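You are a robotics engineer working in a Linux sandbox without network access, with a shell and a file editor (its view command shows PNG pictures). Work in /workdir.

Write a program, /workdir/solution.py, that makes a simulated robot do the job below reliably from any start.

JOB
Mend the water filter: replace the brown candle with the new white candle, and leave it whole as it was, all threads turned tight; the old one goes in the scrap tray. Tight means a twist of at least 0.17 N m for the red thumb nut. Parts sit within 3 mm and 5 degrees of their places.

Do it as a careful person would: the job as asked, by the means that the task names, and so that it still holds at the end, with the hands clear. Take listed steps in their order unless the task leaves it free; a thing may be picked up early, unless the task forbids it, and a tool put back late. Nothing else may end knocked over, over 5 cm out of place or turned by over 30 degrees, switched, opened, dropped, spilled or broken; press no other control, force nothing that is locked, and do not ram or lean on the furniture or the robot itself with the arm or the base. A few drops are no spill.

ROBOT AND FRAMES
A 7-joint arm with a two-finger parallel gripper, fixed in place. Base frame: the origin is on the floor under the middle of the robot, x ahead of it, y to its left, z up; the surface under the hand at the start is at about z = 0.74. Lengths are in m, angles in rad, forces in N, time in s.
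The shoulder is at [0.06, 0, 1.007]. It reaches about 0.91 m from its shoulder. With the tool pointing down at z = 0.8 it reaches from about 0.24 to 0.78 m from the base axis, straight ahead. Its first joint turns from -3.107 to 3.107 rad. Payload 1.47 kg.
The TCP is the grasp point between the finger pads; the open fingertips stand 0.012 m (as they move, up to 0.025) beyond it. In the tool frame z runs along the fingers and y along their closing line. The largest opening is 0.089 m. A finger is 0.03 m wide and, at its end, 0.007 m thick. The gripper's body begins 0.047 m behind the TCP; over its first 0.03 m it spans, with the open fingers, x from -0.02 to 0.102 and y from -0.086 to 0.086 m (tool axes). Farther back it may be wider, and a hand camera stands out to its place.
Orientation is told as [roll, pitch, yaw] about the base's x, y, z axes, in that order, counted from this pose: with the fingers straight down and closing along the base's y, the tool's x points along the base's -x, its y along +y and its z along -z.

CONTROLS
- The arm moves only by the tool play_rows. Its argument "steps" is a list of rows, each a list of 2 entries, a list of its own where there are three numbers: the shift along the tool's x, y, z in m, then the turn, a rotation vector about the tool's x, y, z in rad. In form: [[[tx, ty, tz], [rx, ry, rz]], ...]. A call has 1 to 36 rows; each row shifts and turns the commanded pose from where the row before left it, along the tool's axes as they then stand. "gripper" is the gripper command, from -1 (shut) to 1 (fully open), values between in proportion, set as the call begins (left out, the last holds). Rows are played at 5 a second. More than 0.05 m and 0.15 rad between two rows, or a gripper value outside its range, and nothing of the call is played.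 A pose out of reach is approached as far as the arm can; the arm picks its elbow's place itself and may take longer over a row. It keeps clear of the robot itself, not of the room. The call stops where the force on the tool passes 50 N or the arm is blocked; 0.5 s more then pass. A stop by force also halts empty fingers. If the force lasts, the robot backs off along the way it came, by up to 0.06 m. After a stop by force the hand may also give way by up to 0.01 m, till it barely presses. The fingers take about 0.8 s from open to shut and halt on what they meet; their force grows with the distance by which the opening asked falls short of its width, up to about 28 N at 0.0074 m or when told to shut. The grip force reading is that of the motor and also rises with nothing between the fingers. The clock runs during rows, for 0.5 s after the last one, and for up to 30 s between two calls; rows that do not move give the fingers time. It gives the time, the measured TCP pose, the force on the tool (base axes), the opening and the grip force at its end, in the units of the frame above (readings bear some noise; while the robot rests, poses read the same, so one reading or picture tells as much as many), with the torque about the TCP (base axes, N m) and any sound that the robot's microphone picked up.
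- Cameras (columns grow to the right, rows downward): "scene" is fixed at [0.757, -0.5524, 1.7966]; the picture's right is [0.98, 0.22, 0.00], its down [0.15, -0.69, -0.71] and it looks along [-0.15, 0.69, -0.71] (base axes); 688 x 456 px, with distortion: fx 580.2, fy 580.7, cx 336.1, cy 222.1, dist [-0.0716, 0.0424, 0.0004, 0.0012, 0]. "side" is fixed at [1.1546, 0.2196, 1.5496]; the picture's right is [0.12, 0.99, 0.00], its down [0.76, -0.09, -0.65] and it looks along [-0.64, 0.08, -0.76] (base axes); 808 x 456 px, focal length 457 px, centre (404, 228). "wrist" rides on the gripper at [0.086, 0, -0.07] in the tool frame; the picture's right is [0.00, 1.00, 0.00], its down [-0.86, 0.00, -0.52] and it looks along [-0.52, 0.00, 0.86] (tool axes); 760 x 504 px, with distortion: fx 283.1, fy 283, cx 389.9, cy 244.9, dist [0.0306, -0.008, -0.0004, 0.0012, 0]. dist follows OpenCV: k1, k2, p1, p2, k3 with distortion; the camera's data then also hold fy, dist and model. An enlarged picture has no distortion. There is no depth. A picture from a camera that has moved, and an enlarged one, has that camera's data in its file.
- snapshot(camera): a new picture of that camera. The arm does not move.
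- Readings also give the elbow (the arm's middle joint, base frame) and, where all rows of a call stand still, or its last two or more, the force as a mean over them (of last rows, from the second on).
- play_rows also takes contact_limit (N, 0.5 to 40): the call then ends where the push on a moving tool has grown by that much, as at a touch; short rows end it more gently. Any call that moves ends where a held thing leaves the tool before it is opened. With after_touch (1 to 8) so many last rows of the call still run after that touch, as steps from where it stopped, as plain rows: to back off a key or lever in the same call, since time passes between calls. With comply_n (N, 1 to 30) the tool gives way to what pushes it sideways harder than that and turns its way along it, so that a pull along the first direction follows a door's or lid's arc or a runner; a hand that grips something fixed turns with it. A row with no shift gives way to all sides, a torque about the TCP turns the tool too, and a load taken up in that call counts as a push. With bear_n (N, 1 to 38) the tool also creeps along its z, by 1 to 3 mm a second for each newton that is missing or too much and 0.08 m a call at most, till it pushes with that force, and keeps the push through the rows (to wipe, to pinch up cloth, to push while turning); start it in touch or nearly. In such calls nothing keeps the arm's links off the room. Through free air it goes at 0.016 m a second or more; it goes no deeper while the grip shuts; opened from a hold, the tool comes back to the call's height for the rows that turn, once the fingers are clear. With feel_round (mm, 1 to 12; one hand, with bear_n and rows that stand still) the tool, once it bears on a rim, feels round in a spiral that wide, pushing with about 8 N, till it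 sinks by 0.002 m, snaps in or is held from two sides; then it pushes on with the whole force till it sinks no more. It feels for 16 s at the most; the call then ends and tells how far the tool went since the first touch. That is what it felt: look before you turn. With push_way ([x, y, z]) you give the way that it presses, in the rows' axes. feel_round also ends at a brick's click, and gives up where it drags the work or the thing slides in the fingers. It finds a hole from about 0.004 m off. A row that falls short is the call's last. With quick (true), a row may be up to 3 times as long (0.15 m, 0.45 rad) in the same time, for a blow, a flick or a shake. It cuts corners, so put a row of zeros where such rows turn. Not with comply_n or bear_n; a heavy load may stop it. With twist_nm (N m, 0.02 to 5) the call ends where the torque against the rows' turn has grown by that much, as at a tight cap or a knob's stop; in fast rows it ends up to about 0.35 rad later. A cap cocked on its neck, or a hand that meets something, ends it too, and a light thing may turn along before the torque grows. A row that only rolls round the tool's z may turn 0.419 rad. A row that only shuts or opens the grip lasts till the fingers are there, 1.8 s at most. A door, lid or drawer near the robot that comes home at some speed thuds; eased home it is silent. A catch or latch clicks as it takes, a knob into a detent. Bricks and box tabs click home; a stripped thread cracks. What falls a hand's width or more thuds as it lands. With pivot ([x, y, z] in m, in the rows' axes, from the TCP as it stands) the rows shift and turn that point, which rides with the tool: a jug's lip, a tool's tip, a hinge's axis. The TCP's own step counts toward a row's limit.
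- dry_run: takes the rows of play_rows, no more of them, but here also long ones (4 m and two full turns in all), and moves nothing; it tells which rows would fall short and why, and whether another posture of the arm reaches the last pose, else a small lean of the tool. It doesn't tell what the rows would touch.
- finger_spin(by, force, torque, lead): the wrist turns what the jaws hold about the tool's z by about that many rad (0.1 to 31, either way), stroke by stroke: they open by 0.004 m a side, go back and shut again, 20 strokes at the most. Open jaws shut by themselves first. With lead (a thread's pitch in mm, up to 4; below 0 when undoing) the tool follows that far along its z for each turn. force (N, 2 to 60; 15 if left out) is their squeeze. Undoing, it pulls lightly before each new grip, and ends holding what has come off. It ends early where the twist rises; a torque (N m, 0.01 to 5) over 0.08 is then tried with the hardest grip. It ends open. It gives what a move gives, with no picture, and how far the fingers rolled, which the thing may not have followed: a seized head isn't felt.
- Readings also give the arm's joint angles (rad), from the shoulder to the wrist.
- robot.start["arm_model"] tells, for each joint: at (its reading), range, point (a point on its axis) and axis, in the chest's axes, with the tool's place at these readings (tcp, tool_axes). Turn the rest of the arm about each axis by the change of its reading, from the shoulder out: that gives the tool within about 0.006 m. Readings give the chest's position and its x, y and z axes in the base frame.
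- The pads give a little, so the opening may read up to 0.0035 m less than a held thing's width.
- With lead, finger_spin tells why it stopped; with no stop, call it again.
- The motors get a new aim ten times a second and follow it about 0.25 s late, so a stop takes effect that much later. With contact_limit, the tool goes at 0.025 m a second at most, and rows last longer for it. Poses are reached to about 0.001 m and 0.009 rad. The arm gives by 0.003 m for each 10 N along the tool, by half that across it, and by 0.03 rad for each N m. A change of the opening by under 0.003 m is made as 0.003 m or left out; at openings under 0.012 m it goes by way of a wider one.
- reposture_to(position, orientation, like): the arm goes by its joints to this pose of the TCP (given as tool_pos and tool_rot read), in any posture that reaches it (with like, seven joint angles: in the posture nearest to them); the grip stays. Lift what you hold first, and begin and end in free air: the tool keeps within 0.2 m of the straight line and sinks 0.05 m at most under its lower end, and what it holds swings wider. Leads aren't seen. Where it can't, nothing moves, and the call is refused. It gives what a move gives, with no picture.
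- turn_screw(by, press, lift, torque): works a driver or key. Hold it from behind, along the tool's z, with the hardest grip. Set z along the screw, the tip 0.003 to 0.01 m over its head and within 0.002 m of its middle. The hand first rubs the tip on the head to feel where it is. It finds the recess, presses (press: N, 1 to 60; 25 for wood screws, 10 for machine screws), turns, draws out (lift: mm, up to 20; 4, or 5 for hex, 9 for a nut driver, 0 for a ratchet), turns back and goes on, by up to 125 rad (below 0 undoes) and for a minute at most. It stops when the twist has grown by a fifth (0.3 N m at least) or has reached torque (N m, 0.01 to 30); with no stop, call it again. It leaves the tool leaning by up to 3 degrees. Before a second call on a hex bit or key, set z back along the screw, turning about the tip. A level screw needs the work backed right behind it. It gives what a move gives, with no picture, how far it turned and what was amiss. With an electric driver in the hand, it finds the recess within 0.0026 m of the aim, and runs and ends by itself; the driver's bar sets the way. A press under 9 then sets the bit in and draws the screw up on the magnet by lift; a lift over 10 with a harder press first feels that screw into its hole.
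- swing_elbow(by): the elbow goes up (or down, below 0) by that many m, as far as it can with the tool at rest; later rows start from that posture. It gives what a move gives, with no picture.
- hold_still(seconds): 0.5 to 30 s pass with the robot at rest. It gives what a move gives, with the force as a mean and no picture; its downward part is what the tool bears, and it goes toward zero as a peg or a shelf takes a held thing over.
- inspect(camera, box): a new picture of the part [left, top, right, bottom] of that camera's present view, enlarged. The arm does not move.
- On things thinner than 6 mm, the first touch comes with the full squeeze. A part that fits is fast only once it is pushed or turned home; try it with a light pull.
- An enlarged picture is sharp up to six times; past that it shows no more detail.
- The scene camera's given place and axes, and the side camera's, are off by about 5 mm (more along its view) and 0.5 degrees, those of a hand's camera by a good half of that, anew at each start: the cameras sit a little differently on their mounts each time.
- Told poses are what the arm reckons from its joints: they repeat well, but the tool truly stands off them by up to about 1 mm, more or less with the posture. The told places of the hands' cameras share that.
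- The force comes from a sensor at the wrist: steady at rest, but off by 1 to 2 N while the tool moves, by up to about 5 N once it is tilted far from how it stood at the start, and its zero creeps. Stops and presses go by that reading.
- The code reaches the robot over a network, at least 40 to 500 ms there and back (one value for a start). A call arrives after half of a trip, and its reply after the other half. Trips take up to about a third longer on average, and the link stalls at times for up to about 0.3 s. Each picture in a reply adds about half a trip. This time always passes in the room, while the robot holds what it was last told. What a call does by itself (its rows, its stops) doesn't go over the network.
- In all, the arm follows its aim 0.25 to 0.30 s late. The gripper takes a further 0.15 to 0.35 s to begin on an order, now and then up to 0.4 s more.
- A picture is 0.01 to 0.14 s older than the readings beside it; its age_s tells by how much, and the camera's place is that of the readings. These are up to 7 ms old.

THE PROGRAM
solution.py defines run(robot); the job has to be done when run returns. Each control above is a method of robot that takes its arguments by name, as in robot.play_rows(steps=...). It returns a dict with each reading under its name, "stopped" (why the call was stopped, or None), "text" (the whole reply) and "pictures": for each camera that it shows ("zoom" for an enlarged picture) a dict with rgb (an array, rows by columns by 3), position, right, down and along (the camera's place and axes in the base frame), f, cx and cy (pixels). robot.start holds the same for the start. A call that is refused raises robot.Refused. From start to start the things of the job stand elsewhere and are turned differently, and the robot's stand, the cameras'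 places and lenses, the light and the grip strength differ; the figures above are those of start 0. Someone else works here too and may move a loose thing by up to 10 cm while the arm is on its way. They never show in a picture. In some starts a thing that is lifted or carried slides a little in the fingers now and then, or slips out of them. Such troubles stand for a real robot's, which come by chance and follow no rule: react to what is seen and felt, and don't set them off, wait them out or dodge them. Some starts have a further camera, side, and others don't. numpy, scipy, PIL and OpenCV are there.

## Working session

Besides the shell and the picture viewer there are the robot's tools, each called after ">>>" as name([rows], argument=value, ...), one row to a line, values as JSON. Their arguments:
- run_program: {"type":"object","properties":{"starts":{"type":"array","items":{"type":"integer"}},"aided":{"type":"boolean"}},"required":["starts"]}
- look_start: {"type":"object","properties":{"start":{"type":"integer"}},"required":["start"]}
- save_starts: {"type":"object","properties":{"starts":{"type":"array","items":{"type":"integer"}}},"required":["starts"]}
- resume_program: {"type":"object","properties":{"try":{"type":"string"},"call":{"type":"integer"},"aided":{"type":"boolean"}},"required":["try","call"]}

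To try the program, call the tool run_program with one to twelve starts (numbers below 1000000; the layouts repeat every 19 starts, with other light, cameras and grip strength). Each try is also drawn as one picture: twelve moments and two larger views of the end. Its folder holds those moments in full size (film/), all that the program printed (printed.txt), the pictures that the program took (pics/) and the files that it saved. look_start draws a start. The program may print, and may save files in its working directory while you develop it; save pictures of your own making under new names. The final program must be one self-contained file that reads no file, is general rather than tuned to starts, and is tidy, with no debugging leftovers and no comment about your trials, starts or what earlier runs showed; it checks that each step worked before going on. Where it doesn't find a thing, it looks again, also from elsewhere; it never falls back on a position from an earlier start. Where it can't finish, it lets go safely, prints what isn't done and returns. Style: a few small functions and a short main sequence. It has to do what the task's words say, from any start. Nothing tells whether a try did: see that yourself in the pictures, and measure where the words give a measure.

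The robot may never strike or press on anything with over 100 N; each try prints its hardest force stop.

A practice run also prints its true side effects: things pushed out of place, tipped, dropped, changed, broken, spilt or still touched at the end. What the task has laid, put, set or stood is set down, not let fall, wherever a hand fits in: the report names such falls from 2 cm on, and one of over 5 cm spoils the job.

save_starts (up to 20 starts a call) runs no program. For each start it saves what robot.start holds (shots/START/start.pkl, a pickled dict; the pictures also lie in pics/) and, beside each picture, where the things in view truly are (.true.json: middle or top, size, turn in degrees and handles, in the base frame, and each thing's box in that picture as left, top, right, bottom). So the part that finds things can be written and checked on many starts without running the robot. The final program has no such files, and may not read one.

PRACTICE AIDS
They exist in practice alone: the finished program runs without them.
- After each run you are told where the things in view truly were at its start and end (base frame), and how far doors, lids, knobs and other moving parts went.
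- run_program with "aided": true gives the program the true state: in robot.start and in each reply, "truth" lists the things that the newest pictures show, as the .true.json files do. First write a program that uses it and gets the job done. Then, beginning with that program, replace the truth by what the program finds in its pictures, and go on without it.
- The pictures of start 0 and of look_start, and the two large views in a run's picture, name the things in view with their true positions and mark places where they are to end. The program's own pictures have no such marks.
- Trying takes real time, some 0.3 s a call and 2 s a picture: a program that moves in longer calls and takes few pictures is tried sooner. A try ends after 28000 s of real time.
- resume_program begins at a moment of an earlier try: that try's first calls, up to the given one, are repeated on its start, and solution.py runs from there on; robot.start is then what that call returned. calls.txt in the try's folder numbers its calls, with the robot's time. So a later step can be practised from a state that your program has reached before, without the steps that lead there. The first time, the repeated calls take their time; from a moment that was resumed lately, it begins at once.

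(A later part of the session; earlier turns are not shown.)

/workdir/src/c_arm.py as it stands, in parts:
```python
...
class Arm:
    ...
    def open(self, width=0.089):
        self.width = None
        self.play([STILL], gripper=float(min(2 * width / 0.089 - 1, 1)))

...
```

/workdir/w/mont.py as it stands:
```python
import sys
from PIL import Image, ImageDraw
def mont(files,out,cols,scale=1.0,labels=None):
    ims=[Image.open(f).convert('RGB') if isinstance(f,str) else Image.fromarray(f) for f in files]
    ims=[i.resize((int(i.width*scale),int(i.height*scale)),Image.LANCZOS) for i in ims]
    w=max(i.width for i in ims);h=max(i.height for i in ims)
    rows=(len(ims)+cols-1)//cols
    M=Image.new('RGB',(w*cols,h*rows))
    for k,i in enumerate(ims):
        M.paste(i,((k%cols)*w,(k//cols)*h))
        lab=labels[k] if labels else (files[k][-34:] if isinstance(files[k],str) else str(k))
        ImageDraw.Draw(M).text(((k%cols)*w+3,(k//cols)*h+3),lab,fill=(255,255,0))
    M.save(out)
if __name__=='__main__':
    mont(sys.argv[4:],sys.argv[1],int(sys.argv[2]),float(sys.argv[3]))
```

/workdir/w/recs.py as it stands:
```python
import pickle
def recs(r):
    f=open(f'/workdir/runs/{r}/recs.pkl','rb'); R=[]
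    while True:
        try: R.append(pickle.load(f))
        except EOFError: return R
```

View /workdir/runs/025_start111/film.png

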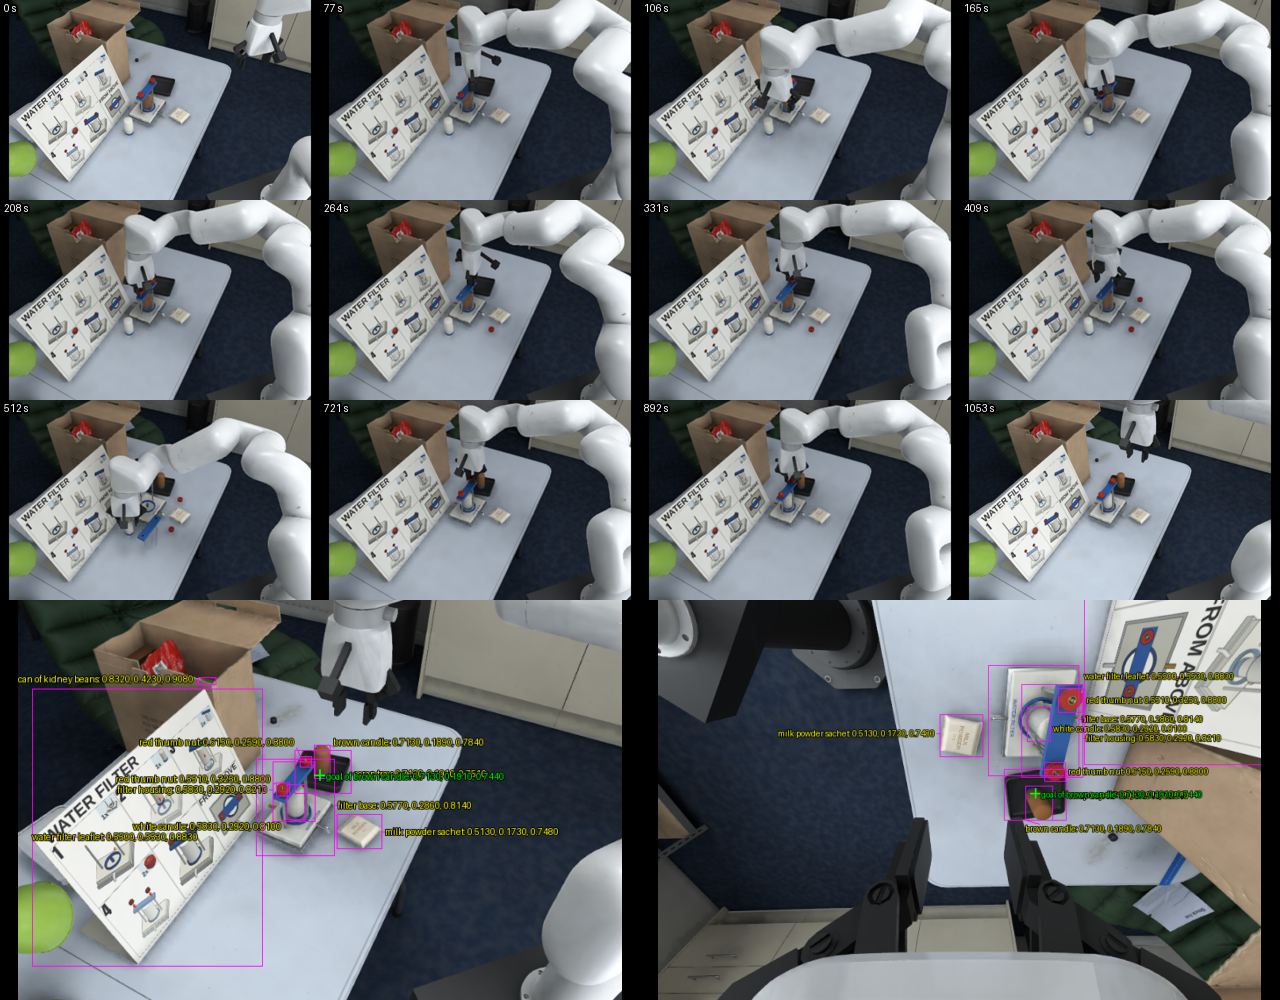

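```bash
cd /workdir; cat w/after.sh w/t21.py w/t22.py w/t19.py; cat src/z_slip.py; grep -n "PRINT" runs/024_start29/log.txt; ls runs/024_start29 | head
```

```text
#!/bin/bash
# after.sh RUN PATTERN N
sed -n "/$2/,\$p" /workdir/runs/$1/log.txt | head -${3:-20} | cut -c1-${4:-190} | sed 's/  */ /g'; echo
exec(open('/workdir/w/dev.py').read())
ims=[]
for r,n in [a.split(':') for a in sys.argv[1:]]:
    x=[x for x in recs(r) if x['kind']=='pic' and x['pic']==int(n)][0]; name=next(c[1] for c in x['chain'] if c[1])
    b=bench_of(x['state']); v=view_of(r,x); b.chart(v); s,p=b.locate(name,v)
    im=draw(v,[(q,p) for q in SHAPES[name]]); ims.append(im[:380,130:630])
    for g in b.guesses(name,v): print(r,n,[(q[:3,3].round(3).tolist(),round(tilt(q),1),round(v.cover(SHAPES[name],q),2)) for q in g[:2]], 'first standing', next((k,round(v.cover(SHAPES[name],q),2)) for k,q in enumerate(g) if tilt(q)<0.1))
ims+=[np.zeros_like(ims[0])]*(len(ims)%2)
Image.fromarray(np.vstack([np.hstack(ims[k:k+2]) for k in range(0,len(ims),2)])).save('w/m.png')
exec(open('/workdir/w/dev.py').read())
ims=[]
for r,n in [a.split(':') for a in sys.argv[1:]]:
    X=[x for x in recs(r) if x['kind']=='pic' and x['pic'] in (int(n)-1,int(n))]; x=X[1]; name=next(c[1] for c in x['chain'] if c[1])
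    b=bench_of(x['state']); vs=[view_of(r,y) for y in X]
    near=vs[1].at_height(vs[1].size/2,0.77); s,p=b.pinpoint(name,vs,frame(near-middle(SHAPES[name])))
    print(r,n,s,p[:3,3].round(3),[t for t in x['truth'] if name.split()[-1] in t['name']])
    ims.append(np.hstack([cv2.resize(draw(v,[(q,p) for q in SHAPES[name]]),(500,332),interpolation=cv2.INTER_AREA) for v in vs]))
Image.fromarray(np.vstack(ims)).save('w/m.png')
exec(open('/workdir/w/dev.py').read())
class FakeArm(Arm):
    def can_reach(self,g): return True
def fitter_of(st):
    f=Fitter.__new__(Fitter); f.bench=bench_of(st); f.arm=FakeArm.__new__(FakeArm); f.arm.reading=st['reading']; f.held,f.grip,f.tried=st['held'],st['grip'],[]
    return f
if __name__=='__main__':
  import glob,os
  for r in sorted(os.path.basename(d) for d in glob.glob('/workdir/runs/022*')+glob.glob('/workdir/runs/015*')):
    for x in recs(r):
        if x['kind']!='pic': continue
        ch=[c[0] for c in x['chain']]
        f=fitter_of(x['state'])
        if ch[0]=='park' and (r<'02' or tilt(f.grip)>0.6):
            t=time.time(); sp=f.bench.free_spots(f.held,0.03*(tilt(f.grip)>0.6))
            if not sp: print(r,'no spots'); continue
            t1=time.time(); g=f.placing(sp,[f.righting()])
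            print(r,'%.0f'%x['state']['reading']['clock'],f.held,len(sp),'%.1f %.1fs'%(t1-t,time.time()-t1),'old',f.arm.pose[:2,3].round(2),'new',g[:2,3].round(2),(angles(g)-[mid_yaw(g[:3,3]),0,0]).round(1)[:2],'crowd %.3f'%f.bench.crowding(f.held,PARTS[f.held].width+0.02)(g))

_rng = np.random.default_rng(); _left = {}
def _slip(f, tag):
    name = f.held; f.arm.width = None
    _play(f.arm, [STILL] * 2, gripper=float(min(2 * (PARTS[name].width + 0.012) / 0.089 - 1, 1))); _play(f.arm, [STILL] * 3); _play(f.arm, [STILL], gripper=-1)
    f.robot.snapshot(camera='scene')
    _log('INJECT', tag, f.arm.reading['tool_pos'], [(t['name'], t.get('centre'), t.get('tilt')) for t in _S['truth'] if name.split()[-1] in t['name']])
    raise Mishap('injected slip')
_go = Arm.go
def _g(self, goal, pace=0.04, exact=False):
    f = _S['job']; who = _sys._getframe(1).f_code.co_name; way = (goal - self.pose)[:3, 3]
    key = (f.held, _S.get('phase'))
    if f.held and who == 'pick' and key not in _left:
        _left[key] = None
        if _rng.random() < (0.55 if f.held in NUTS else 0.8):
            d = _rng.uniform(0.04, 0.16)
            if d < norm(way): _go(self, moved(self.pose, d / norm(way) * way), pace); _slip(f, 'lift ' + f.held)
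            _left[key] = 2 * (d - norm(way))
    if f.held and who == 'travel' and _left.get(key) and norm(way[:2]) > 0.03:
        d = _left[key]; _left[key] = None
        _go(self, moved(self.pose, min(1, d / norm(way)) * way), pace); _slip(f, 'carry ' + f.held)
    _go(self, goal, pace, exact)
Arm.go = _g
_po = Fitter.put_on
def _sc(self, name): _S['phase'] = 'on'; _po(self, name)
Fitter.put_on = _sc
def _end(self, *a): raise Stuck('test ends')
Fitter.screw = _end
_pr2 = print
def print(*a, **k): _pr2(*[x[:70] if isinstance(x, str) else x for x in a], **k)
149: 380.2   PRINT The right nut: injected slip. Trying again.
169: 441.2   PRINT The housing: injected slip. Trying again.
200: 555.6   PRINT The brown candle: injected slip. Trying again.
249: 731.5   PRINT The housing: injected slip. Trying again.
297: 912.4  PRINT Stopped: the housing is nowhere to be seen. Not done: put on the housi
calls.txt
d001_blue+brass+16.jpg
d002_blue+brass+16.jpg
d003_blue+brass+16.jpg
d004_blue+brass+16.jpg
d005_blue+brass+16.jpg
d006_blue+brass+16.jpg
d007_blue+brass+16.jpg
d008_blue+brass+16.jpg
d009_blue+brass+16.jpg
```

```bash
cd /workdir; tail -60 runs/024_start29/log.txt | cut -c1-150
```

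```text
 695.2  put_on housing 
 699.1   fit blue+glass 0.77 (0.3678 0.5213 0.7442 y1.94 t0.00) d [-0.1  0.   0. ] d134
 699.1      true housing [-0.2  1.3  4.7] tilt 0 0
 699.1   pick housing 
 699.1    choose 6 0.0s cost 0.000 [0.368 0.521 0.833] [-1.21  0.    0.  ]
 708.9    fit blue+glass 0.76 (0.3682 0.5213 0.7442 y1.94 t0.00) d [0.4 0.  0. ] d135
 708.9       true housing [0.2 1.3 4.7] tilt 0 0
 731.5    INJECT lift housing [0.3678, 0.522, 0.9478] [('filter housing', [0.492, 0.562, 0.789], 142)]
 731.5   PRINT The housing: injected slip. Trying again.
 731.5   back_off 
 735.9   search housing 
 739.5    best blue+glass 12 0.4s 0.30 (0.4802 0.6568 0.7677 y2.26 t1.57) d136
 739.5    best blue+glass 12 0.4s 0.50 (0.4012 0.5616 0.7670 y0.18 t1.24) d137
 739.5    best blue+glass 12 0.4s 0.23 (0.5501 0.5387 0.7670 y0.46 t1.24) d138
 739.5    best blue+glass 12 0.2s 0.13 (0.4919 0.4226 0.7400 y2.17 t0.00) d139
 753.3    best blue+glass 100 3.4s 0.61 (0.4352 0.5317 0.7913 y2.09 t1.94) d140
 753.3    best blue+glass 97 3.1s 0.29 (0.4249 0.5252 0.7676 y2.10 t1.57) d141
 753.3    best blue+glass 3 0.0s 0.00 (0.5433 0.3868 0.7951 y-1.06 t0.00) d142
 768.3    best blue+glass 12 0.2s 0.30 (0.5428 0.5072 0.7670 y0.84 t1.24) d143
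 768.3    best blue+glass 12 0.2s 0.57 (0.4511 0.4795 0.7670 y0.58 t1.24) d144
 768.3    best blue+glass 12 0.2s 0.47 (0.4337 0.4969 0.7670 y0.76 t1.24) d145
 768.3    best blue+glass 12 0.2s 0.45 (0.4528 0.5091 0.7670 y1.22 t1.24) d146
 768.3    best blue+glass 12 0.2s 0.27 (0.0493 1.0297 0.7677 y1.17 t1.57) d147
 779.6    best blue+glass 78 3.0s 0.47 (0.4338 0.5367 0.7933 y2.09 t1.97) d148
 779.6    best blue+glass 75 2.4s 0.18 (0.4381 0.5616 0.7547 y-0.21 t1.24) d149
 779.6    best blue+glass 3 0.1s 0.00 (0.5433 0.3868 0.7701 y-1.06 t0.00) d150
 794.8    best blue+glass 143 4.2s 0.59 (0.4355 0.5313 0.7917 y2.09 t1.94) d151
 794.8    best blue+glass 140 4.0s 0.33 (0.4274 0.5219 0.7622 y2.12 t1.57) d152
 794.8    best blue+glass 3 0.0s 0.00 (0.5433 0.3868 0.7701 y-1.06 t0.00) d153
 808.8    best blue+glass 12 0.5s 0.30 (0.4829 0.6604 0.7677 y2.25 t1.57) d154
 808.8    best blue+glass 12 0.4s 0.49 (0.3808 0.5926 0.7670 y0.21 t1.24) d155
 808.8    best blue+glass 12 0.2s 0.46 (0.4137 0.5211 0.7670 y0.44 t1.24) d156
 808.8    best blue+glass 12 0.2s 0.22 (0.5547 0.5364 0.7670 y0.50 t1.24) d157
 808.8    best blue+glass 12 0.1s 0.15 (0.4902 0.4220 0.7400 y2.16 t0.00) d158
 823.9    best blue+glass 58 2.3s 0.59 (0.4364 0.5295 0.7889 y2.10 t1.93) d159
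 823.9    best blue+glass 55 1.9s 0.29 (0.4242 0.5264 0.7679 y2.11 t1.57) d160
 823.9    best blue+glass 3 0.0s 0.00 (0.5433 0.3868 0.7821 y-1.06 t0.00) d161
 836.8    best blue+glass 12 0.4s 0.30 (0.5478 0.5009 0.7670 y0.95 t1.24) d162
 836.8    best blue+glass 12 0.4s 0.58 (0.4478 0.4775 0.7670 y0.57 t1.24) d163
 836.8    best blue+glass 12 0.4s 0.47 (0.4011 0.5603 0.7670 y0.15 t1.24) d164
 836.8    best blue+glass 12 0.3s 0.24 (0.1026 0.9270 0.7677 y2.95 t1.57) d165
 848.8    best blue+glass 74 2.6s 0.56 (0.5440 0.5894 0.6588 y2.09 t0.31) d166
 848.8    best blue+glass 71 2.5s 0.19 (0.4371 0.5616 0.7539 y-0.19 t1.24) d167
 848.8    best blue+glass 3 0.1s 0.00 (0.5433 0.3868 0.7701 y-1.06 t0.00) d168
 866.7    best blue+glass 12 0.1s 0.10 (0.5486 0.3253 0.7400 y2.27 t0.00) d169
 879.9    best blue+glass 12 0.4s 0.67 (0.4353 0.5080 0.7677 y2.22 t1.57) d170
 879.9    best blue+glass 12 0.4s 0.28 (0.7217 0.6680 0.7677 y-0.92 t1.57) d171
 879.9    best blue+glass 12 0.4s 0.69 (0.4259 0.4871 0.7977 y2.04 t1.57) d172
 895.9    best blue+glass 12 0.4s 0.23 (0.5014 0.1994 0.7677 y-0.53 t1.57) d173
 904.4    best blue+glass 12 0.4s 0.49 (0.4149 0.5359 0.7677 y2.21 t1.57) d174
 904.4    best blue+glass 12 0.4s 0.74 (0.4264 0.5160 0.7677 y2.21 t1.57) d175
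 904.4    best blue+glass 12 0.4s 0.23 (0.5648 0.5428 0.7677 y2.28 t1.57) d176
 912.4    best blue+glass 12 0.3s 0.29 (0.6322 0.5257 0.7670 y1.31 t1.24) d177
 912.4    best blue+glass 12 0.3s 0.36 (0.4749 0.4377 0.7677 y2.24 t1.57) d178
 912.4    best blue+glass 12 0.2s 0.78 (0.4192 0.5309 0.7677 y1.98 t1.57) d179
 912.4    best blue+glass 12 0.2s 0.14 (0.3285 0.8141 0.7677 y1.64 t1.57) d180
 912.4  PRINT Stopped: the housing is nowhere to be seen. Not done: put on the housi
 912.4  give_up 
 912.4   back_off 
 915.9   back_off 
```

```bash
cd /workdir; w/after.sh 024_start33 INJECT 75 150 | grep -v "best \|  true"; echo ======; grep -n INJECT runs/024_start34/log.txt | cut -c1-250
```

```text
 395.3 INJECT carry right nut [0.6635, 0.1242, 0.9351] [('red thumb nut', [0.484, 0.411, 0.747], 0), ('red thumb nut', [0.641, 0.204, 0.752], 90)]
 395.3 PRINT The right nut: injected slip. Trying again.
 395.3 back_off 
 399.5 search right nut 
 416.8 true right nut [ 0.4 1.8 -0.3] tilt 90 90
 416.8 pick right nut 
 416.8 choose 3 0.0s cost 0.566 [0.64 0.198 0.769] [-4.9 -0.35 0. ]
 416.8 shove right nut 
 416.8 choose 24 0.0s cost 0.324 [0.641 0.172 0.768] [-4.71 0. 0. ]
 445.3 . 14 2.5 [0.6403, 0.195, 0.7672] j7 1.724 F [-0.5, -0.6, 0.2] T 0.0 o 0.0036 0.0 stopped in row 7: the force on the tool changed by
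 446.8 PRINT The right nut: it lay too close to something and had to be pushed clea
 446.8 back_off 
 459.5 fit red+brass 0.00 (0.6428 0.2633 0.7517 y-0.19 t1.57) d [0. 0. 0.] d091
 459.5 search right nut 
 476.2 true right nut [-0.5 1. -0.3] tilt 90 90
 476.2 pick right nut 
 476.2 choose 3 0.0s cost 0.728 [0.632 0.21 0.769] [-4.72 -0.35 0. ]
 476.2 shove right nut 
 476.2 choose 24 0.0s cost 0.394 [0.624 0.185 0.768] [-4.97 0. 0. ]
 502.3 . 13 2.5 [0.6269, 0.196, 0.7668] j7 2.026 F [0.3, -0.6, 0.4] T -0.01 o 0.004 0.0 stopped in row 4: the force on the tool changed by
 503.8 PRINT The right nut: it lay too close to something and had to be pushed clea
 503.8 back_off 
 516.9 fit red+brass 0.00 (0.6455 0.2739 0.7517 y-0.00 t1.57) d [0. 0. 0.] d096
 516.9 search right nut 
 532.9 true right nut [-0.6 1.5 -0.3] tilt 90 90
 532.9 pick right nut 
 532.9 choose 3 0.0s cost 0.588 [0.631 0.21 0.769] [-4.97 -0.35 0. ]
 532.9 shove right nut 
 532.9 choose 24 0.0s cost 0.427 [0.625 0.188 0.768] [-4.97 0. 0. ]
 563.0 . 14 2.5 [0.6285, 0.1957, 0.769] j7 2.063 F [-0.7, -1.4, 0.0] T 0.01 o 0.0024 2.1 stopped in row 4: the force on the tool changed by
 565.0 PRINT The right nut: it lay too close to something and had to be pushed clea
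 565.0 back_off 
 578.1 fit red+brass 0.00 (0.6482 0.2741 0.7517 y-0.25 t1.57) d [0. 0. 0.] d101
 578.1 search right nut 
 593.5 true right nut [-0.7 1.3 -0.3] tilt 90 90
 593.5 pick right nut 
 593.5 choose 3 0.0s cost 0.610 [0.631 0.21 0.769] [-4.98 -0.35 0. ]
 593.5 shove right nut 
 593.5 choose 24 0.0s cost 0.455 [0.625 0.188 0.768] [-4.97 0. 0. ]
 621.9 . 14 2.5 [0.6277, 0.1961, 0.7674] j7 2.08 F [0.0, -2.3, 1.1] T 0.0 o 0.0024 0.1 stopped in row 4: the force on the tool changed by
 624.0 PRINT The right nut: it lay too close to something and had to be pushed clea
 624.0 back_off 
 635.7 fit red+brass 0.00 (0.6483 0.2740 0.7517 y-0.27 t1.57) d [0. 0. 0.] d106
 635.7 search right nut 
 653.0 true right nut [-0.6 1.3 -0.3] tilt 90 90
 653.0 pick right nut 
 653.0 choose 3 0.0s cost 0.650 [0.631 0.21 0.769] [-4.98 -0.35 0. ]
 653.0 shove right nut 
 653.0 choose 24 0.0s cost 0.487 [0.625 0.188 0.768] [-4.97 0. 0. ]
 683.0 . 14 2.5 [0.6273, 0.1962, 0.7665] j7 2.103 F [0.2, -1.3, 0.0] T 0.01 o 0.0 0.1 stopped in row 4: the force on the tool changed by
 684.5 PRINT The right nut: it lay too close to something and had to be pushed clea
 684.5 back_off 
 696.2 fit red+brass 0.00 (0.6483 0.2740 0.7517 y-0.26 t1.57) d [0. 0. 0.] d111
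 696.2 search right nut 

======
134: 340.0    INJECT carry right nut [0.4864, 0.3179, 0.9341] [('red thumb nut', [0.331, 0.424, 0.747], 0), ('red thumb nut', [0.485, 0.318, 0.777], 0), ('peanut bag', [0.876, 0.523, 0.902], 0)]
```

```bash
cd /workdir; ls runs/024_start33/ | grep -E "d09[0-9]"; python3 -c "
from PIL import Image
import glob
a=[Image.open(f) for f in sorted(glob.glob('runs/024_start33/d08[89]*')+glob.glob('runs/024_start33/d094*'))[-2:]]
b=Image.open(glob.glob('runs/024_start29/d140*')[0])
a.append(b)
W=1100
a=[i.resize((W,int(i.height*W/i.width))) for i in a]
m=Image.new('RGB',(W,sum(i.height for i in a)))
y=0
for i in a: m.paste(i,(0,y)); y+=i.height
m.save('w/m.png')"
```

```text
d090_red+brass.jpg
d091_red+brass.jpg
d092_red+brass.jpg
d093_red+brass.jpg
d094_red+brass.jpg
d095_red+brass.jpg
d096_red+brass.jpg
d097_red+brass.jpg
d098_red+brass.jpg
d099_red+brass.jpg
```

View /workdir/w/m.png

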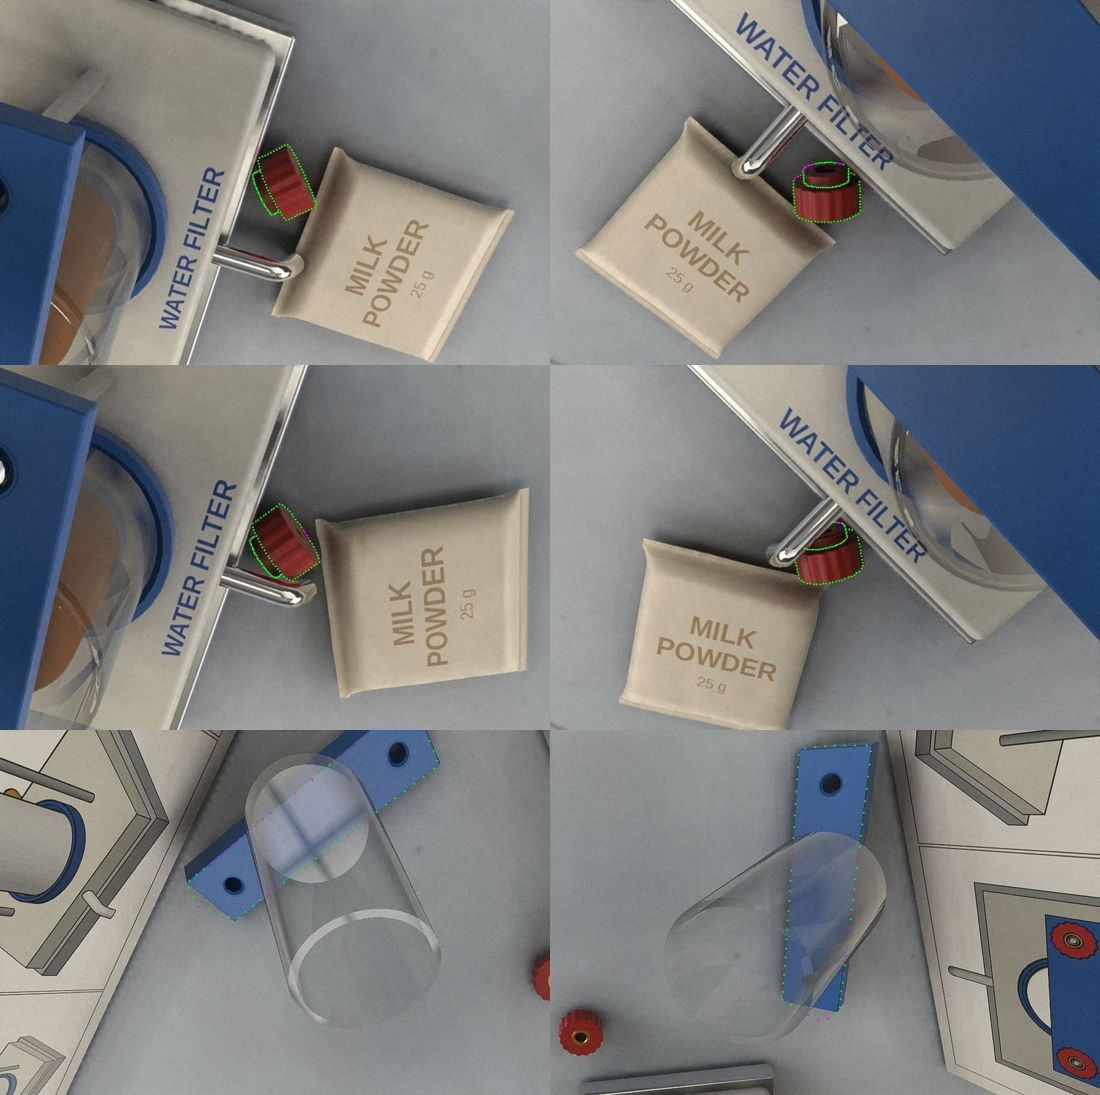

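```bash
cd /workdir; grep -c "shove" runs/02[234]*/log.txt | grep -v ":0"; for r in $(grep -l shove runs/02[34]*/log.txt); do echo == $r; grep -E "INJECT|shove|PRINT|choose (3|2|48) " $r | cut -c1-140 | sed 's/  */ /g' | head -24; done | head -120
```

```text
runs/023_start23/log.txt:9
runs/023_start24/log.txt:9
runs/024_start33/log.txt:9
runs/024_start34/log.txt:9
runs/024_start40/log.txt:3
== runs/023_start23/log.txt
 387.6 INJECT lift brown candle [0.4694, 0.2996, 0.8907] [('white candle', [0.375, 0.466, 0.78], 0), ('brown candle', [0.47, 0.3, 0.81], 
 387.6 PRINT The brown candle: injected slip. Trying again.
 481.2 INJECT lift white candle [0.3746, 0.4667, 0.8912] [('white candle', [0.375, 0.466, 0.78], 0), ('brown candle', [0.667, 0.253, 0.78
 481.2 PRINT The white candle: injected slip. Trying again.
 503.0 choose 3 0.0s cost 1.845 [0.484 0.318 0.771] [-2.18 -0.5 0. ]
 503.0 shove white candle 
 524.1 PRINT The white candle: the hand met something on its way down. Trying again
 542.4 choose 3 0.0s cost 1.958 [0.472 0.315 0.773] [-4.82 0. 0. ]
 542.4 shove white candle 
 558.0 PRINT The white candle: the hand met something on its way down. Trying again
 566.0 choose 3 0.0s cost 1.958 [0.47 0.316 0.773] [-4.72 0. 0. ]
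 566.0 shove white candle 
 579.5 PRINT The white candle: the hand met something on its way down. Trying again
 587.9 choose 3 0.0s cost 1.278 [0.467 0.316 0.773] [-4.5 0. 0. ]
 587.9 shove white candle 
 603.9 PRINT The white candle: the hand met something on its way down. Trying again
 616.0 choose 3 0.0s cost 1.073 [0.463 0.315 0.773] [-4.27 0. 0. ]
 616.0 shove white candle 
 627.4 PRINT The white candle: the hand met something on its way down. Trying again
 634.7 choose 3 0.0s cost 1.073 [0.461 0.314 0.773] [-4.18 0. 0. ]
 634.7 shove white candle 
 646.1 PRINT The white candle: the hand met something on its way down. Trying again
 653.5 choose 3 0.0s cost 1.073 [0.461 0.314 0.773] [-4.14 0. 0. ]
 653.5 shove white candle 
== runs/023_start24/log.txt
 347.4 INJECT lift housing [0.5335, 0.32, 0.9274] [('filter housing', [0.534, 0.321, 0.821], 0)]
 347.4 PRINT The housing: injected slip. Trying again.
 434.3 INJECT carry brown candle [0.5885, 0.2739, 0.9819] [('white candle', [0.382, 0.466, 0.78], 0), ('brown candle', [0.627, 0.198, 0.7
 434.3 PRINT The brown candle: injected slip. Trying again.
 485.1 INJECT lift white candle [0.3827, 0.4666, 0.9201] [('white candle', [0.383, 0.466, 0.78], 0), ('brown candle', [0.627, 0.198, 0.77
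 485.1 PRINT The white candle: injected slip. Trying again.
 505.3 choose 3 0.0s cost 1.842 [0.545 0.342 0.771] [-2.04 -0.5 0. ]
 505.3 shove white candle 
 524.1 PRINT The white candle: the hand met something on its way down. Trying again
 564.7 choose 3 0.0s cost 1.862 [0.547 0.338 0.771] [-2.2 -0.5 0. ]
 564.7 shove white candle 
 579.8 PRINT The white candle: the hand met something on its way down. Trying again
 599.5 choose 3 0.0s cost 1.937 [0.538 0.337 0.772] [-4.95 -0. 0. ]
 599.5 shove white candle 
 614.9 PRINT The white candle: the hand met something on its way down. Trying again
 622.7 choose 3 0.0s cost 1.925 [0.538 0.337 0.772] [-4.98 -0. 0. ]
 622.7 shove white candle 
 634.5 PRINT The white candle: the hand met something on its way down. Trying again
 642.5 choose 3 0.0s cost 1.925 [0.539 0.337 0.772] [-5.01 -0. 0. ]
 642.5 shove white candle 
 658.6 PRINT The white candle: the hand met something on its way down. Trying again
 700.3 choose 3 0.0s cost 1.871 [0.544 0.342 0.771] [-1.99 -0.5 0. ]
 700.3 shove white candle 
 719.5 PRINT The white candle: the hand met something on its way down. Trying again
== runs/024_start33/log.txt
 395.3 INJECT carry right nut [0.6635, 0.1242, 0.9351] [('red thumb nut', [0.484, 0.411, 0.747], 0), ('red thumb nut', [0.641, 0.204, 0.7
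 395.3 PRINT The right nut: injected slip. Trying again.
 416.8 choose 3 0.0s cost 0.566 [0.64 0.198 0.769] [-4.9 -0.35 0. ]
 416.8 shove right nut 
 446.8 PRINT The right nut: it lay too close to something and had to be pushed clea
 476.2 choose 3 0.0s cost 0.728 [0.632 0.21 0.769] [-4.72 -0.35 0. ]
 476.2 shove right nut 
 503.8 PRINT The right nut: it lay too close to something and had to be pushed clea
 532.9 choose 3 0.0s cost 0.588 [0.631 0.21 0.769] [-4.97 -0.35 0. ]
 532.9 shove right nut 
 565.0 PRINT The right nut: it lay too close to something and had to be pushed clea
 593.5 choose 3 0.0s cost 0.610 [0.631 0.21 0.769] [-4.98 -0.35 0. ]
 593.5 shove right nut 
 624.0 PRINT The right nut: it lay too close to something and had to be pushed clea
 653.0 choose 3 0.0s cost 0.650 [0.631 0.21 0.769] [-4.98 -0.35 0. ]
 653.0 shove right nut 
 684.5 PRINT The right nut: it lay too close to something and had to be pushed clea
 712.4 choose 3 0.0s cost 0.675 [0.631 0.21 0.769] [-4.98 -0.35 0. ]
 712.4 shove right nut 
 740.5 PRINT The right nut: it lay too close to something and had to be pushed clea
 768.3 choose 3 0.0s cost 0.710 [0.631 0.21 0.769] [-4.98 -0.35 -0. ]
 768.3 shove right nut 
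 796.0 PRINT The right nut: it lay too close to something and had to be pushed clea
 826.0 choose 3 0.0s cost 0.740 [0.631 0.21 0.769] [-4.97 -0.35 0. ]
== runs/024_start34/log.txt
 340.0 INJECT carry right nut [0.4864, 0.3179, 0.9341] [('red thumb nut', [0.331, 0.424, 0.747], 0), ('red thumb nut', [0.485, 0.318, 0.7
 340.0 PRINT The right nut: injected slip. Trying again.
 361.5 shove right nut 
 380.2 PRINT The right nut: it lay too close to something and had to be pushed clea
 402.6 shove right nut 
 421.5 PRINT The right nut: it lay too close to something and had to be pushed clea
 444.3 shove right nut 
 463.1 PRINT The right nut: it lay too close to something and had to be pushed clea
 485.8 shove right nut 
 503.6 PRINT The right nut: it lay too close to something and had to be pushed clea
 526.5 shove right nut 
 545.3 PRINT The right nut: it lay too close to something and had to be pushed clea
 568.7 shove right nut 
 585.0 PRINT The right nut: it lay too close to something and had to be pushed clea
 608.0 shove right nut 
 626.8 PRINT The right nut: it lay too close to something and had to be pushed clea
 649.5 shove right nut 
 667.5 PRINT The right nut: it lay too close to something and had to be pushed clea
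 689.1 shove right nut 
 708.2 PRINT The right nut: it lay too close to something and had to be pushed clea
 712.2 PRINT Stopped: the right nut would not go to its place. Not done: take off t
== runs/024_start40/log.txt
 409.1 INJECT carry right nut [0.5988, 0.1994, 0.9356] [('red thumb nut', [0.472, 0.315, 0.747], 0), ('red thumb nut', [0.597, 0.19, 0.74
 409.1 PRINT The right nut: injected slip. Trying again.
 470.4 INJECT lift housing [0.6211, 0.3319, 0.9612] [('filter housing', [0.621, 0.332, 0.848], 0)]
 470.4 PRINT The housing: injected slip. Trying again.
 577.7 INJECT lift brown candle [0.6206, 0.3316, 0.9272] [('white candle', [0.477, 0.384, 0.78], 0), ('brown candle', [0.62, 0.331, 0.81]
 577.7 PRINT The brown candle: injected slip. Trying again.
 694.9 INJECT lift white candle [0.4769, 0.3855, 0.8713] [('white candle', [0.534, 0.397, 0.758], 90), ('brown candle', [0.727, 0.224, 0.
 694.9 PRINT The white candle: injected slip. Trying again.
 722.5 choose 3 0.0s cost 0.605 [0.543 0.402 0.772] [0.36 0. 0. ]
 722.5 shove white candle 
 755.1 PRINT The white candle: it lay too close to something and had to be pushed c
 767.5 choose 3 0.0s cost 0.521 [0.542 0.444 0.772] [ 0.19 -0. 0. ]
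 767.5 shove white candle 
 789.0 PRINT The white candle: it lay too close to something and had to be pushed c
 799.6 choose 3 0.0s cost 1.396 [0.488 0.428 0.772] [ 0.23 -0. 0. ]
 799.6 shove white candle 
 819.1 PRINT The white candle: it lay too close to something and had to be pushed c
 827.0 PRINT Stopped: the arm does not reach where the white candle is or has to go
```

```bash
cd /workdir; w/after.sh 024_start36 "INJECT lift housing" 48 170 | grep -v "best "; grep -E "^[0-9]+" runs/024_start36/calls.txt | tail -32 | cut -c1-220 | head -16
```

```text
411 975.0 s inspect
412 976.0 s dry_run
413 977.9 s play_rows
414 983.8 s play_rows
415 985.3 s play_rows
416 987.1 s play_rows
417 987.7 s inspect
418 989.5 s play_rows
419 991.0 s play_rows
420 992.6 s play_rows
421 995.9 s play_rows
422 997.6 s play_rows
423 999.1 s play_rows
424 1000.6 s play_rows
425 1003.2 s play_rows
426 1006.8 s play_rows
```

```bash
cd /workdir; grep -n -E "INJECT|PRINT" runs/024_start36/log.txt | cut -c1-200; n=$(grep -n "did not close" runs/024_start36/log.txt | head -1 | cut -d: -f1); sed -n "$((n-22)),$((n+22))p" runs/024_start36/log.txt | cut -c1-170 | sed 's/  */ /g'
```

```text
97: 253.3    INJECT carry left nut [0.5141, 0.2227, 0.9353] [('red thumb nut', [0.483, 0.195, 0.747], 180), ('red thumb nut', [0.627, 0.181, 0.88], 0), ('peanut bag', [0.911, 0.417, 0.902], 0)]
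98: 253.3   PRINT The left nut: injected slip. Trying again.
172: 649.4    INJECT carry housing [0.5803, 0.2085, 0.9977] [('filter housing', [0.59, 0.211, 0.827], 15)]
173: 649.4   PRINT The housing: injected slip. Trying again.
187: 712.5   PRINT The housing: the fingers did not close on it. Trying again.
195: 748.9   PRINT The housing: the fingers did not close on it. Trying again.
203: 787.0   PRINT The housing: the fingers did not close on it. Trying again.
211: 825.3   PRINT The housing: the fingers did not close on it. Trying again.
219: 860.3   PRINT The housing: the fingers did not close on it. Trying again.
227: 895.3   PRINT The housing: the fingers did not close on it. Trying again.
235: 931.9   PRINT The housing: the fingers did not close on it. Trying again.
243: 966.7   PRINT The housing: the fingers did not close on it. Trying again.
258:1034.8  PRINT Stopped: the housing would not go to its place. Not done: take off the
 612.3 true housing [ 0.5 -1. 0.4] tilt 0 0
 612.3 pick housing 
 612.3 choose 6 0.0s cost 0.008 [0.596 0.214 0.859] [-0.83 0. 0. ]
 620.4 fit blue+glass 0.83 (0.5954 0.2139 0.7696 y-0.83 t0.00) d [-0.1 -0.1 -0.3] d094
 620.4 true housing [ 0.4 -1.1 0.1] tilt 0 0
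 639.9 park (0.0005 -0.0000 -0.0891 y0.00 t0.00)
 639.9 choose 936 1.2s cost 0.074 [0.62 0.04 0.829] [-0.83 0.01 0. ]
 649.4 INJECT carry housing [0.5803, 0.2085, 0.9977] [('filter housing', [0.59, 0.211, 0.827], 15)]
 649.4 PRINT The housing: injected slip. Trying again.
 649.4 back_off 
 654.6 search housing 
 659.6 best blue+glass 12 0.4s 0.74 (0.5524 0.2860 0.7670 y0.79 t1.24) d095
 659.6 best blue+glass 12 0.2s 0.58 (0.5795 0.2019 0.7400 y2.31 t0.00) d096
 659.6 best blue+glass 12 0.5s 0.84 (0.5791 0.2048 0.7700 y2.31 t0.00) d097
 676.5 best blue+glass 134 4.2s 0.75 (0.5896 0.2059 0.7719 y2.31 t0.11) d098
 676.5 best blue+glass 131 4.0s 0.68 (0.5791 0.2044 0.7704 y2.30 t0.00) d099
 676.5 best blue+glass 3 0.2s 0.13 (0.5945 0.2143 0.8019 y-0.84 t0.00) d100
 676.5 true housing [-5.8 -5.8 -3.9] tilt 15 6
 676.5 pick housing 
 676.5 choose 6 0.0s cost 0.095 [0.582 0.205 0.86 ] [-3.97 0. 0. ]
 696.5 fit blue+glass 0.78 (0.5893 0.2068 0.7719 y2.31 t0.11) d [-0.3 0.9 0. ] d101
 696.5 true housing [-6.1 -4.9 -3.9] tilt 15 6
 712.5 PRINT The housing: the fingers did not close on it. Trying again.
 712.5 back_off 
 724.4 fit blue+glass 0.81 (0.5905 0.2054 0.7719 y2.31 t0.11) d [ 1.2 -1.4 0. ] d102
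 724.4 true housing [-4.9 -6.4 -3.9] tilt 15 6
 724.4 pick housing 
 724.4 choose 6 0.0s cost 0.055 [0.583 0.204 0.86 ] [-0.83 0. 0. ]
 732.9 fit blue+glass 0.81 (0.5902 0.2052 0.7719 y2.31 t0.11) d [-0.3 -0.2 0. ] d103
 732.9 true housing [-5.2 -6.6 -3.9] tilt 15 6
 748.9 PRINT The housing: the fingers did not close on it. Trying again.
 748.9 back_off 
 758.7 fit blue+glass 0.82 (0.5911 0.2052 0.7719 y2.31 t0.11) d [ 0.9 -0. 0. ] d104
 758.7 true housing [-4.3 -5.6 -3.9] tilt 14 6
 758.7 pick housing 
 758.7 choose 6 0.0s cost 0.062 [0.583 0.204 0.86 ] [-3.97 0. 0. ]
 771.2 fit blue+glass 0.74 (0.5897 0.2061 0.7719 y2.31 t0.11) d [-1.5 1. 0. ] d105
 771.2 true housing [-5.7 -4.6 -3.9] tilt 14 6
 787.0 PRINT The housing: the fingers did not close on it. Trying again.
 787.0 back_off 
 801.1 fit blue+glass 0.82 (0.5908 0.2053 0.7719 y2.31 t0.11) d [ 1.1 -0.8 0. ] d106
 801.1 true housing [-4.6 -5.5 -3.9] tilt 14 6
 801.1 pick housing 
 801.1 choose 6 0.0s cost 0.085 [0.583 0.204 0.86 ] [-0.83 0. 0. ]
 809.8 fit blue+glass 0.81 (0.5907 0.2050 0.7719 y2.31 t0.11) d [-0.1 -0.3 0. ] d107
```

```bash
cd /workdir; python3 -c "
from PIL import Image
import glob
a=[Image.open(glob.glob('runs/024_start36/d%03d*'%k)[0]) for k in (98,101,103)]
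W=1100
t=a[0].resize((W,int(a[0].height*W/a[0].width))); b=[i.resize((550,int(i.height*550/i.width))) for i in a[1:]]
m=Image.new('RGB',(W,t.height+b[0].height)); m.paste(t,(0,0)); m.paste(b[0],(0,t.height)); m.paste(b[1],(550,t.height))
m.save('w/m.png')"; cat w/dev.py
```

```text
import sys, json, glob, numpy as np, cv2, time
from PIL import Image
sys.path.insert(0,'/workdir/w')
from mont import mont
for _f in sorted(glob.glob('/workdir/src/[a-y]_*.py')): exec(compile(open(_f).read(),_f,'exec'))
def load(f):
    f=f.replace('.png','')
    p=json.load(open(f+'.json')); p={k:(np.array(v) if isinstance(v,list) else v) for k,v in p.items()}; p['rgb']=np.array(Image.open(f+'.png').convert('RGB')); return p
def autogain(p):
    a=p['rgb'].reshape(-1,3).astype(float)+1
    m=(a.min(1)>100)&(a.max(1)/a.min(1)<1.4); l=np.log(a[m,0]/a[m,2]); t=np.percentile(l,25); k=abs(l-t)<0.03
    c=np.median(a[m][k],0); return c[1]/c
CAM=np.eye(4); CAM[:3,:3]=np.array([[0,1,0],[-0.8565,0,-0.5161],[-0.5161,0,0.8565]]).T; CAM[:3,3]=[0.086,0,-0.07]
def toolof(v): return v.camera@inv(CAM)
def truth(s):
    T={}
    for c in ('wrist','side','scene'):
        try: L=json.load(open(f'/workdir/shots/{s}/pics/000_{c}.true.json'))['things']
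        except Exception: continue
        for t in L: T[t['name']]=t
    return T
def draw(v,items,up=1,others=()):
    im=np.clip(v.rgb,0,255).astype(np.uint8).copy()
    if up!=1: im=cv2.resize(im,None,fx=up,fy=up,interpolation=cv2.INTER_CUBIC)
    for s,pose in list(items)+v.hand:
        pts,n=v.outline(s,pose,120); P=apply(pose,pts)
        seen=v.sight(P,[(a,b) for a,b in list(items)+list(others) if not (a is s and b is pose)])[0] if (s,id(pose)) not in [(a,id(b)) for a,b in v.hand] else np.ones(len(P),bool)
        for (u,w),k in zip((v.project(P)[0]+0.5)*up-0.5,seen):
            if k and 0<=u<im.shape[1]-1 and 0<=w<im.shape[0]-1: im[int(round(w)),int(round(u))]=(0,255,0) if s.colour in v.maps else (255,0,255); im[int(round(w)),int(round(u))+1 if u<im.shape[1]-2 else 0]=(0,255,0) if s.colour in v.maps else (255,0,255)
    return im
def maps_img(v):
    m=v.maps; col={'red':(255,0,0),'brown':(170,90,0),'brass':(255,255,0),'blue':(0,80,255),'white':(255,255,255),'black':(0,120,0),'table':(90,90,90)}
    return np.clip(sum(m[k][...,None]*np.array(c) for k,c in col.items()),0,255).astype(np.uint8)
def pics(r,kind): return sorted(glob.glob(f'/workdir/runs/{r}/pics/*_{kind}.png'))
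exec(open('/workdir/w/recs.py').read())
import zlib
def bench_of(st):
    b=Bench(); b.poses=dict(st['poses']); b.ground=np.frombuffer(zlib.decompress(st['ground']),np.uint8).reshape(GRID.shape[:2]).copy(); return b
def ground_img(b,extra=None):
    im=np.array([(0,0,0),(170,170,170),(200,150,60),(40,60,140)],np.uint8)[b.ground]
    im[b.heights()>TABLE+0.001]=(220,40,40)
    if extra is not None: im[extra]=(0,200,0)
    return np.ascontiguousarray(im.transpose(1,0,2)[::-1,::-1])
def picfiles(r): return sorted((f for f in glob.glob(f'/workdir/runs/{r}/pics/*.png') if not f.split('/')[-1].startswith('000')),key=lambda f:int(f.split('/')[-1].split('_')[0]))
def view_of(r,rec,load_held=True):
    st=rec['state']; p=load(picfiles(r)[rec['pic']-1]); hand=frame(st['reading']['tool_pos'],*st['reading']['tool_rot'][::-1])
    ahead=[(s,hand) for s in hand_shape(st['reading']['opening'])[:3]]
    if st['held'] and load_held: ahead+=[(s,hand@st['grip']) for s in SHAPES[st['held']]]
    return View(p,st['gains'] if st['gains'] is not None else grey_gains(p['rgb']),st['mount'],ahead)
```

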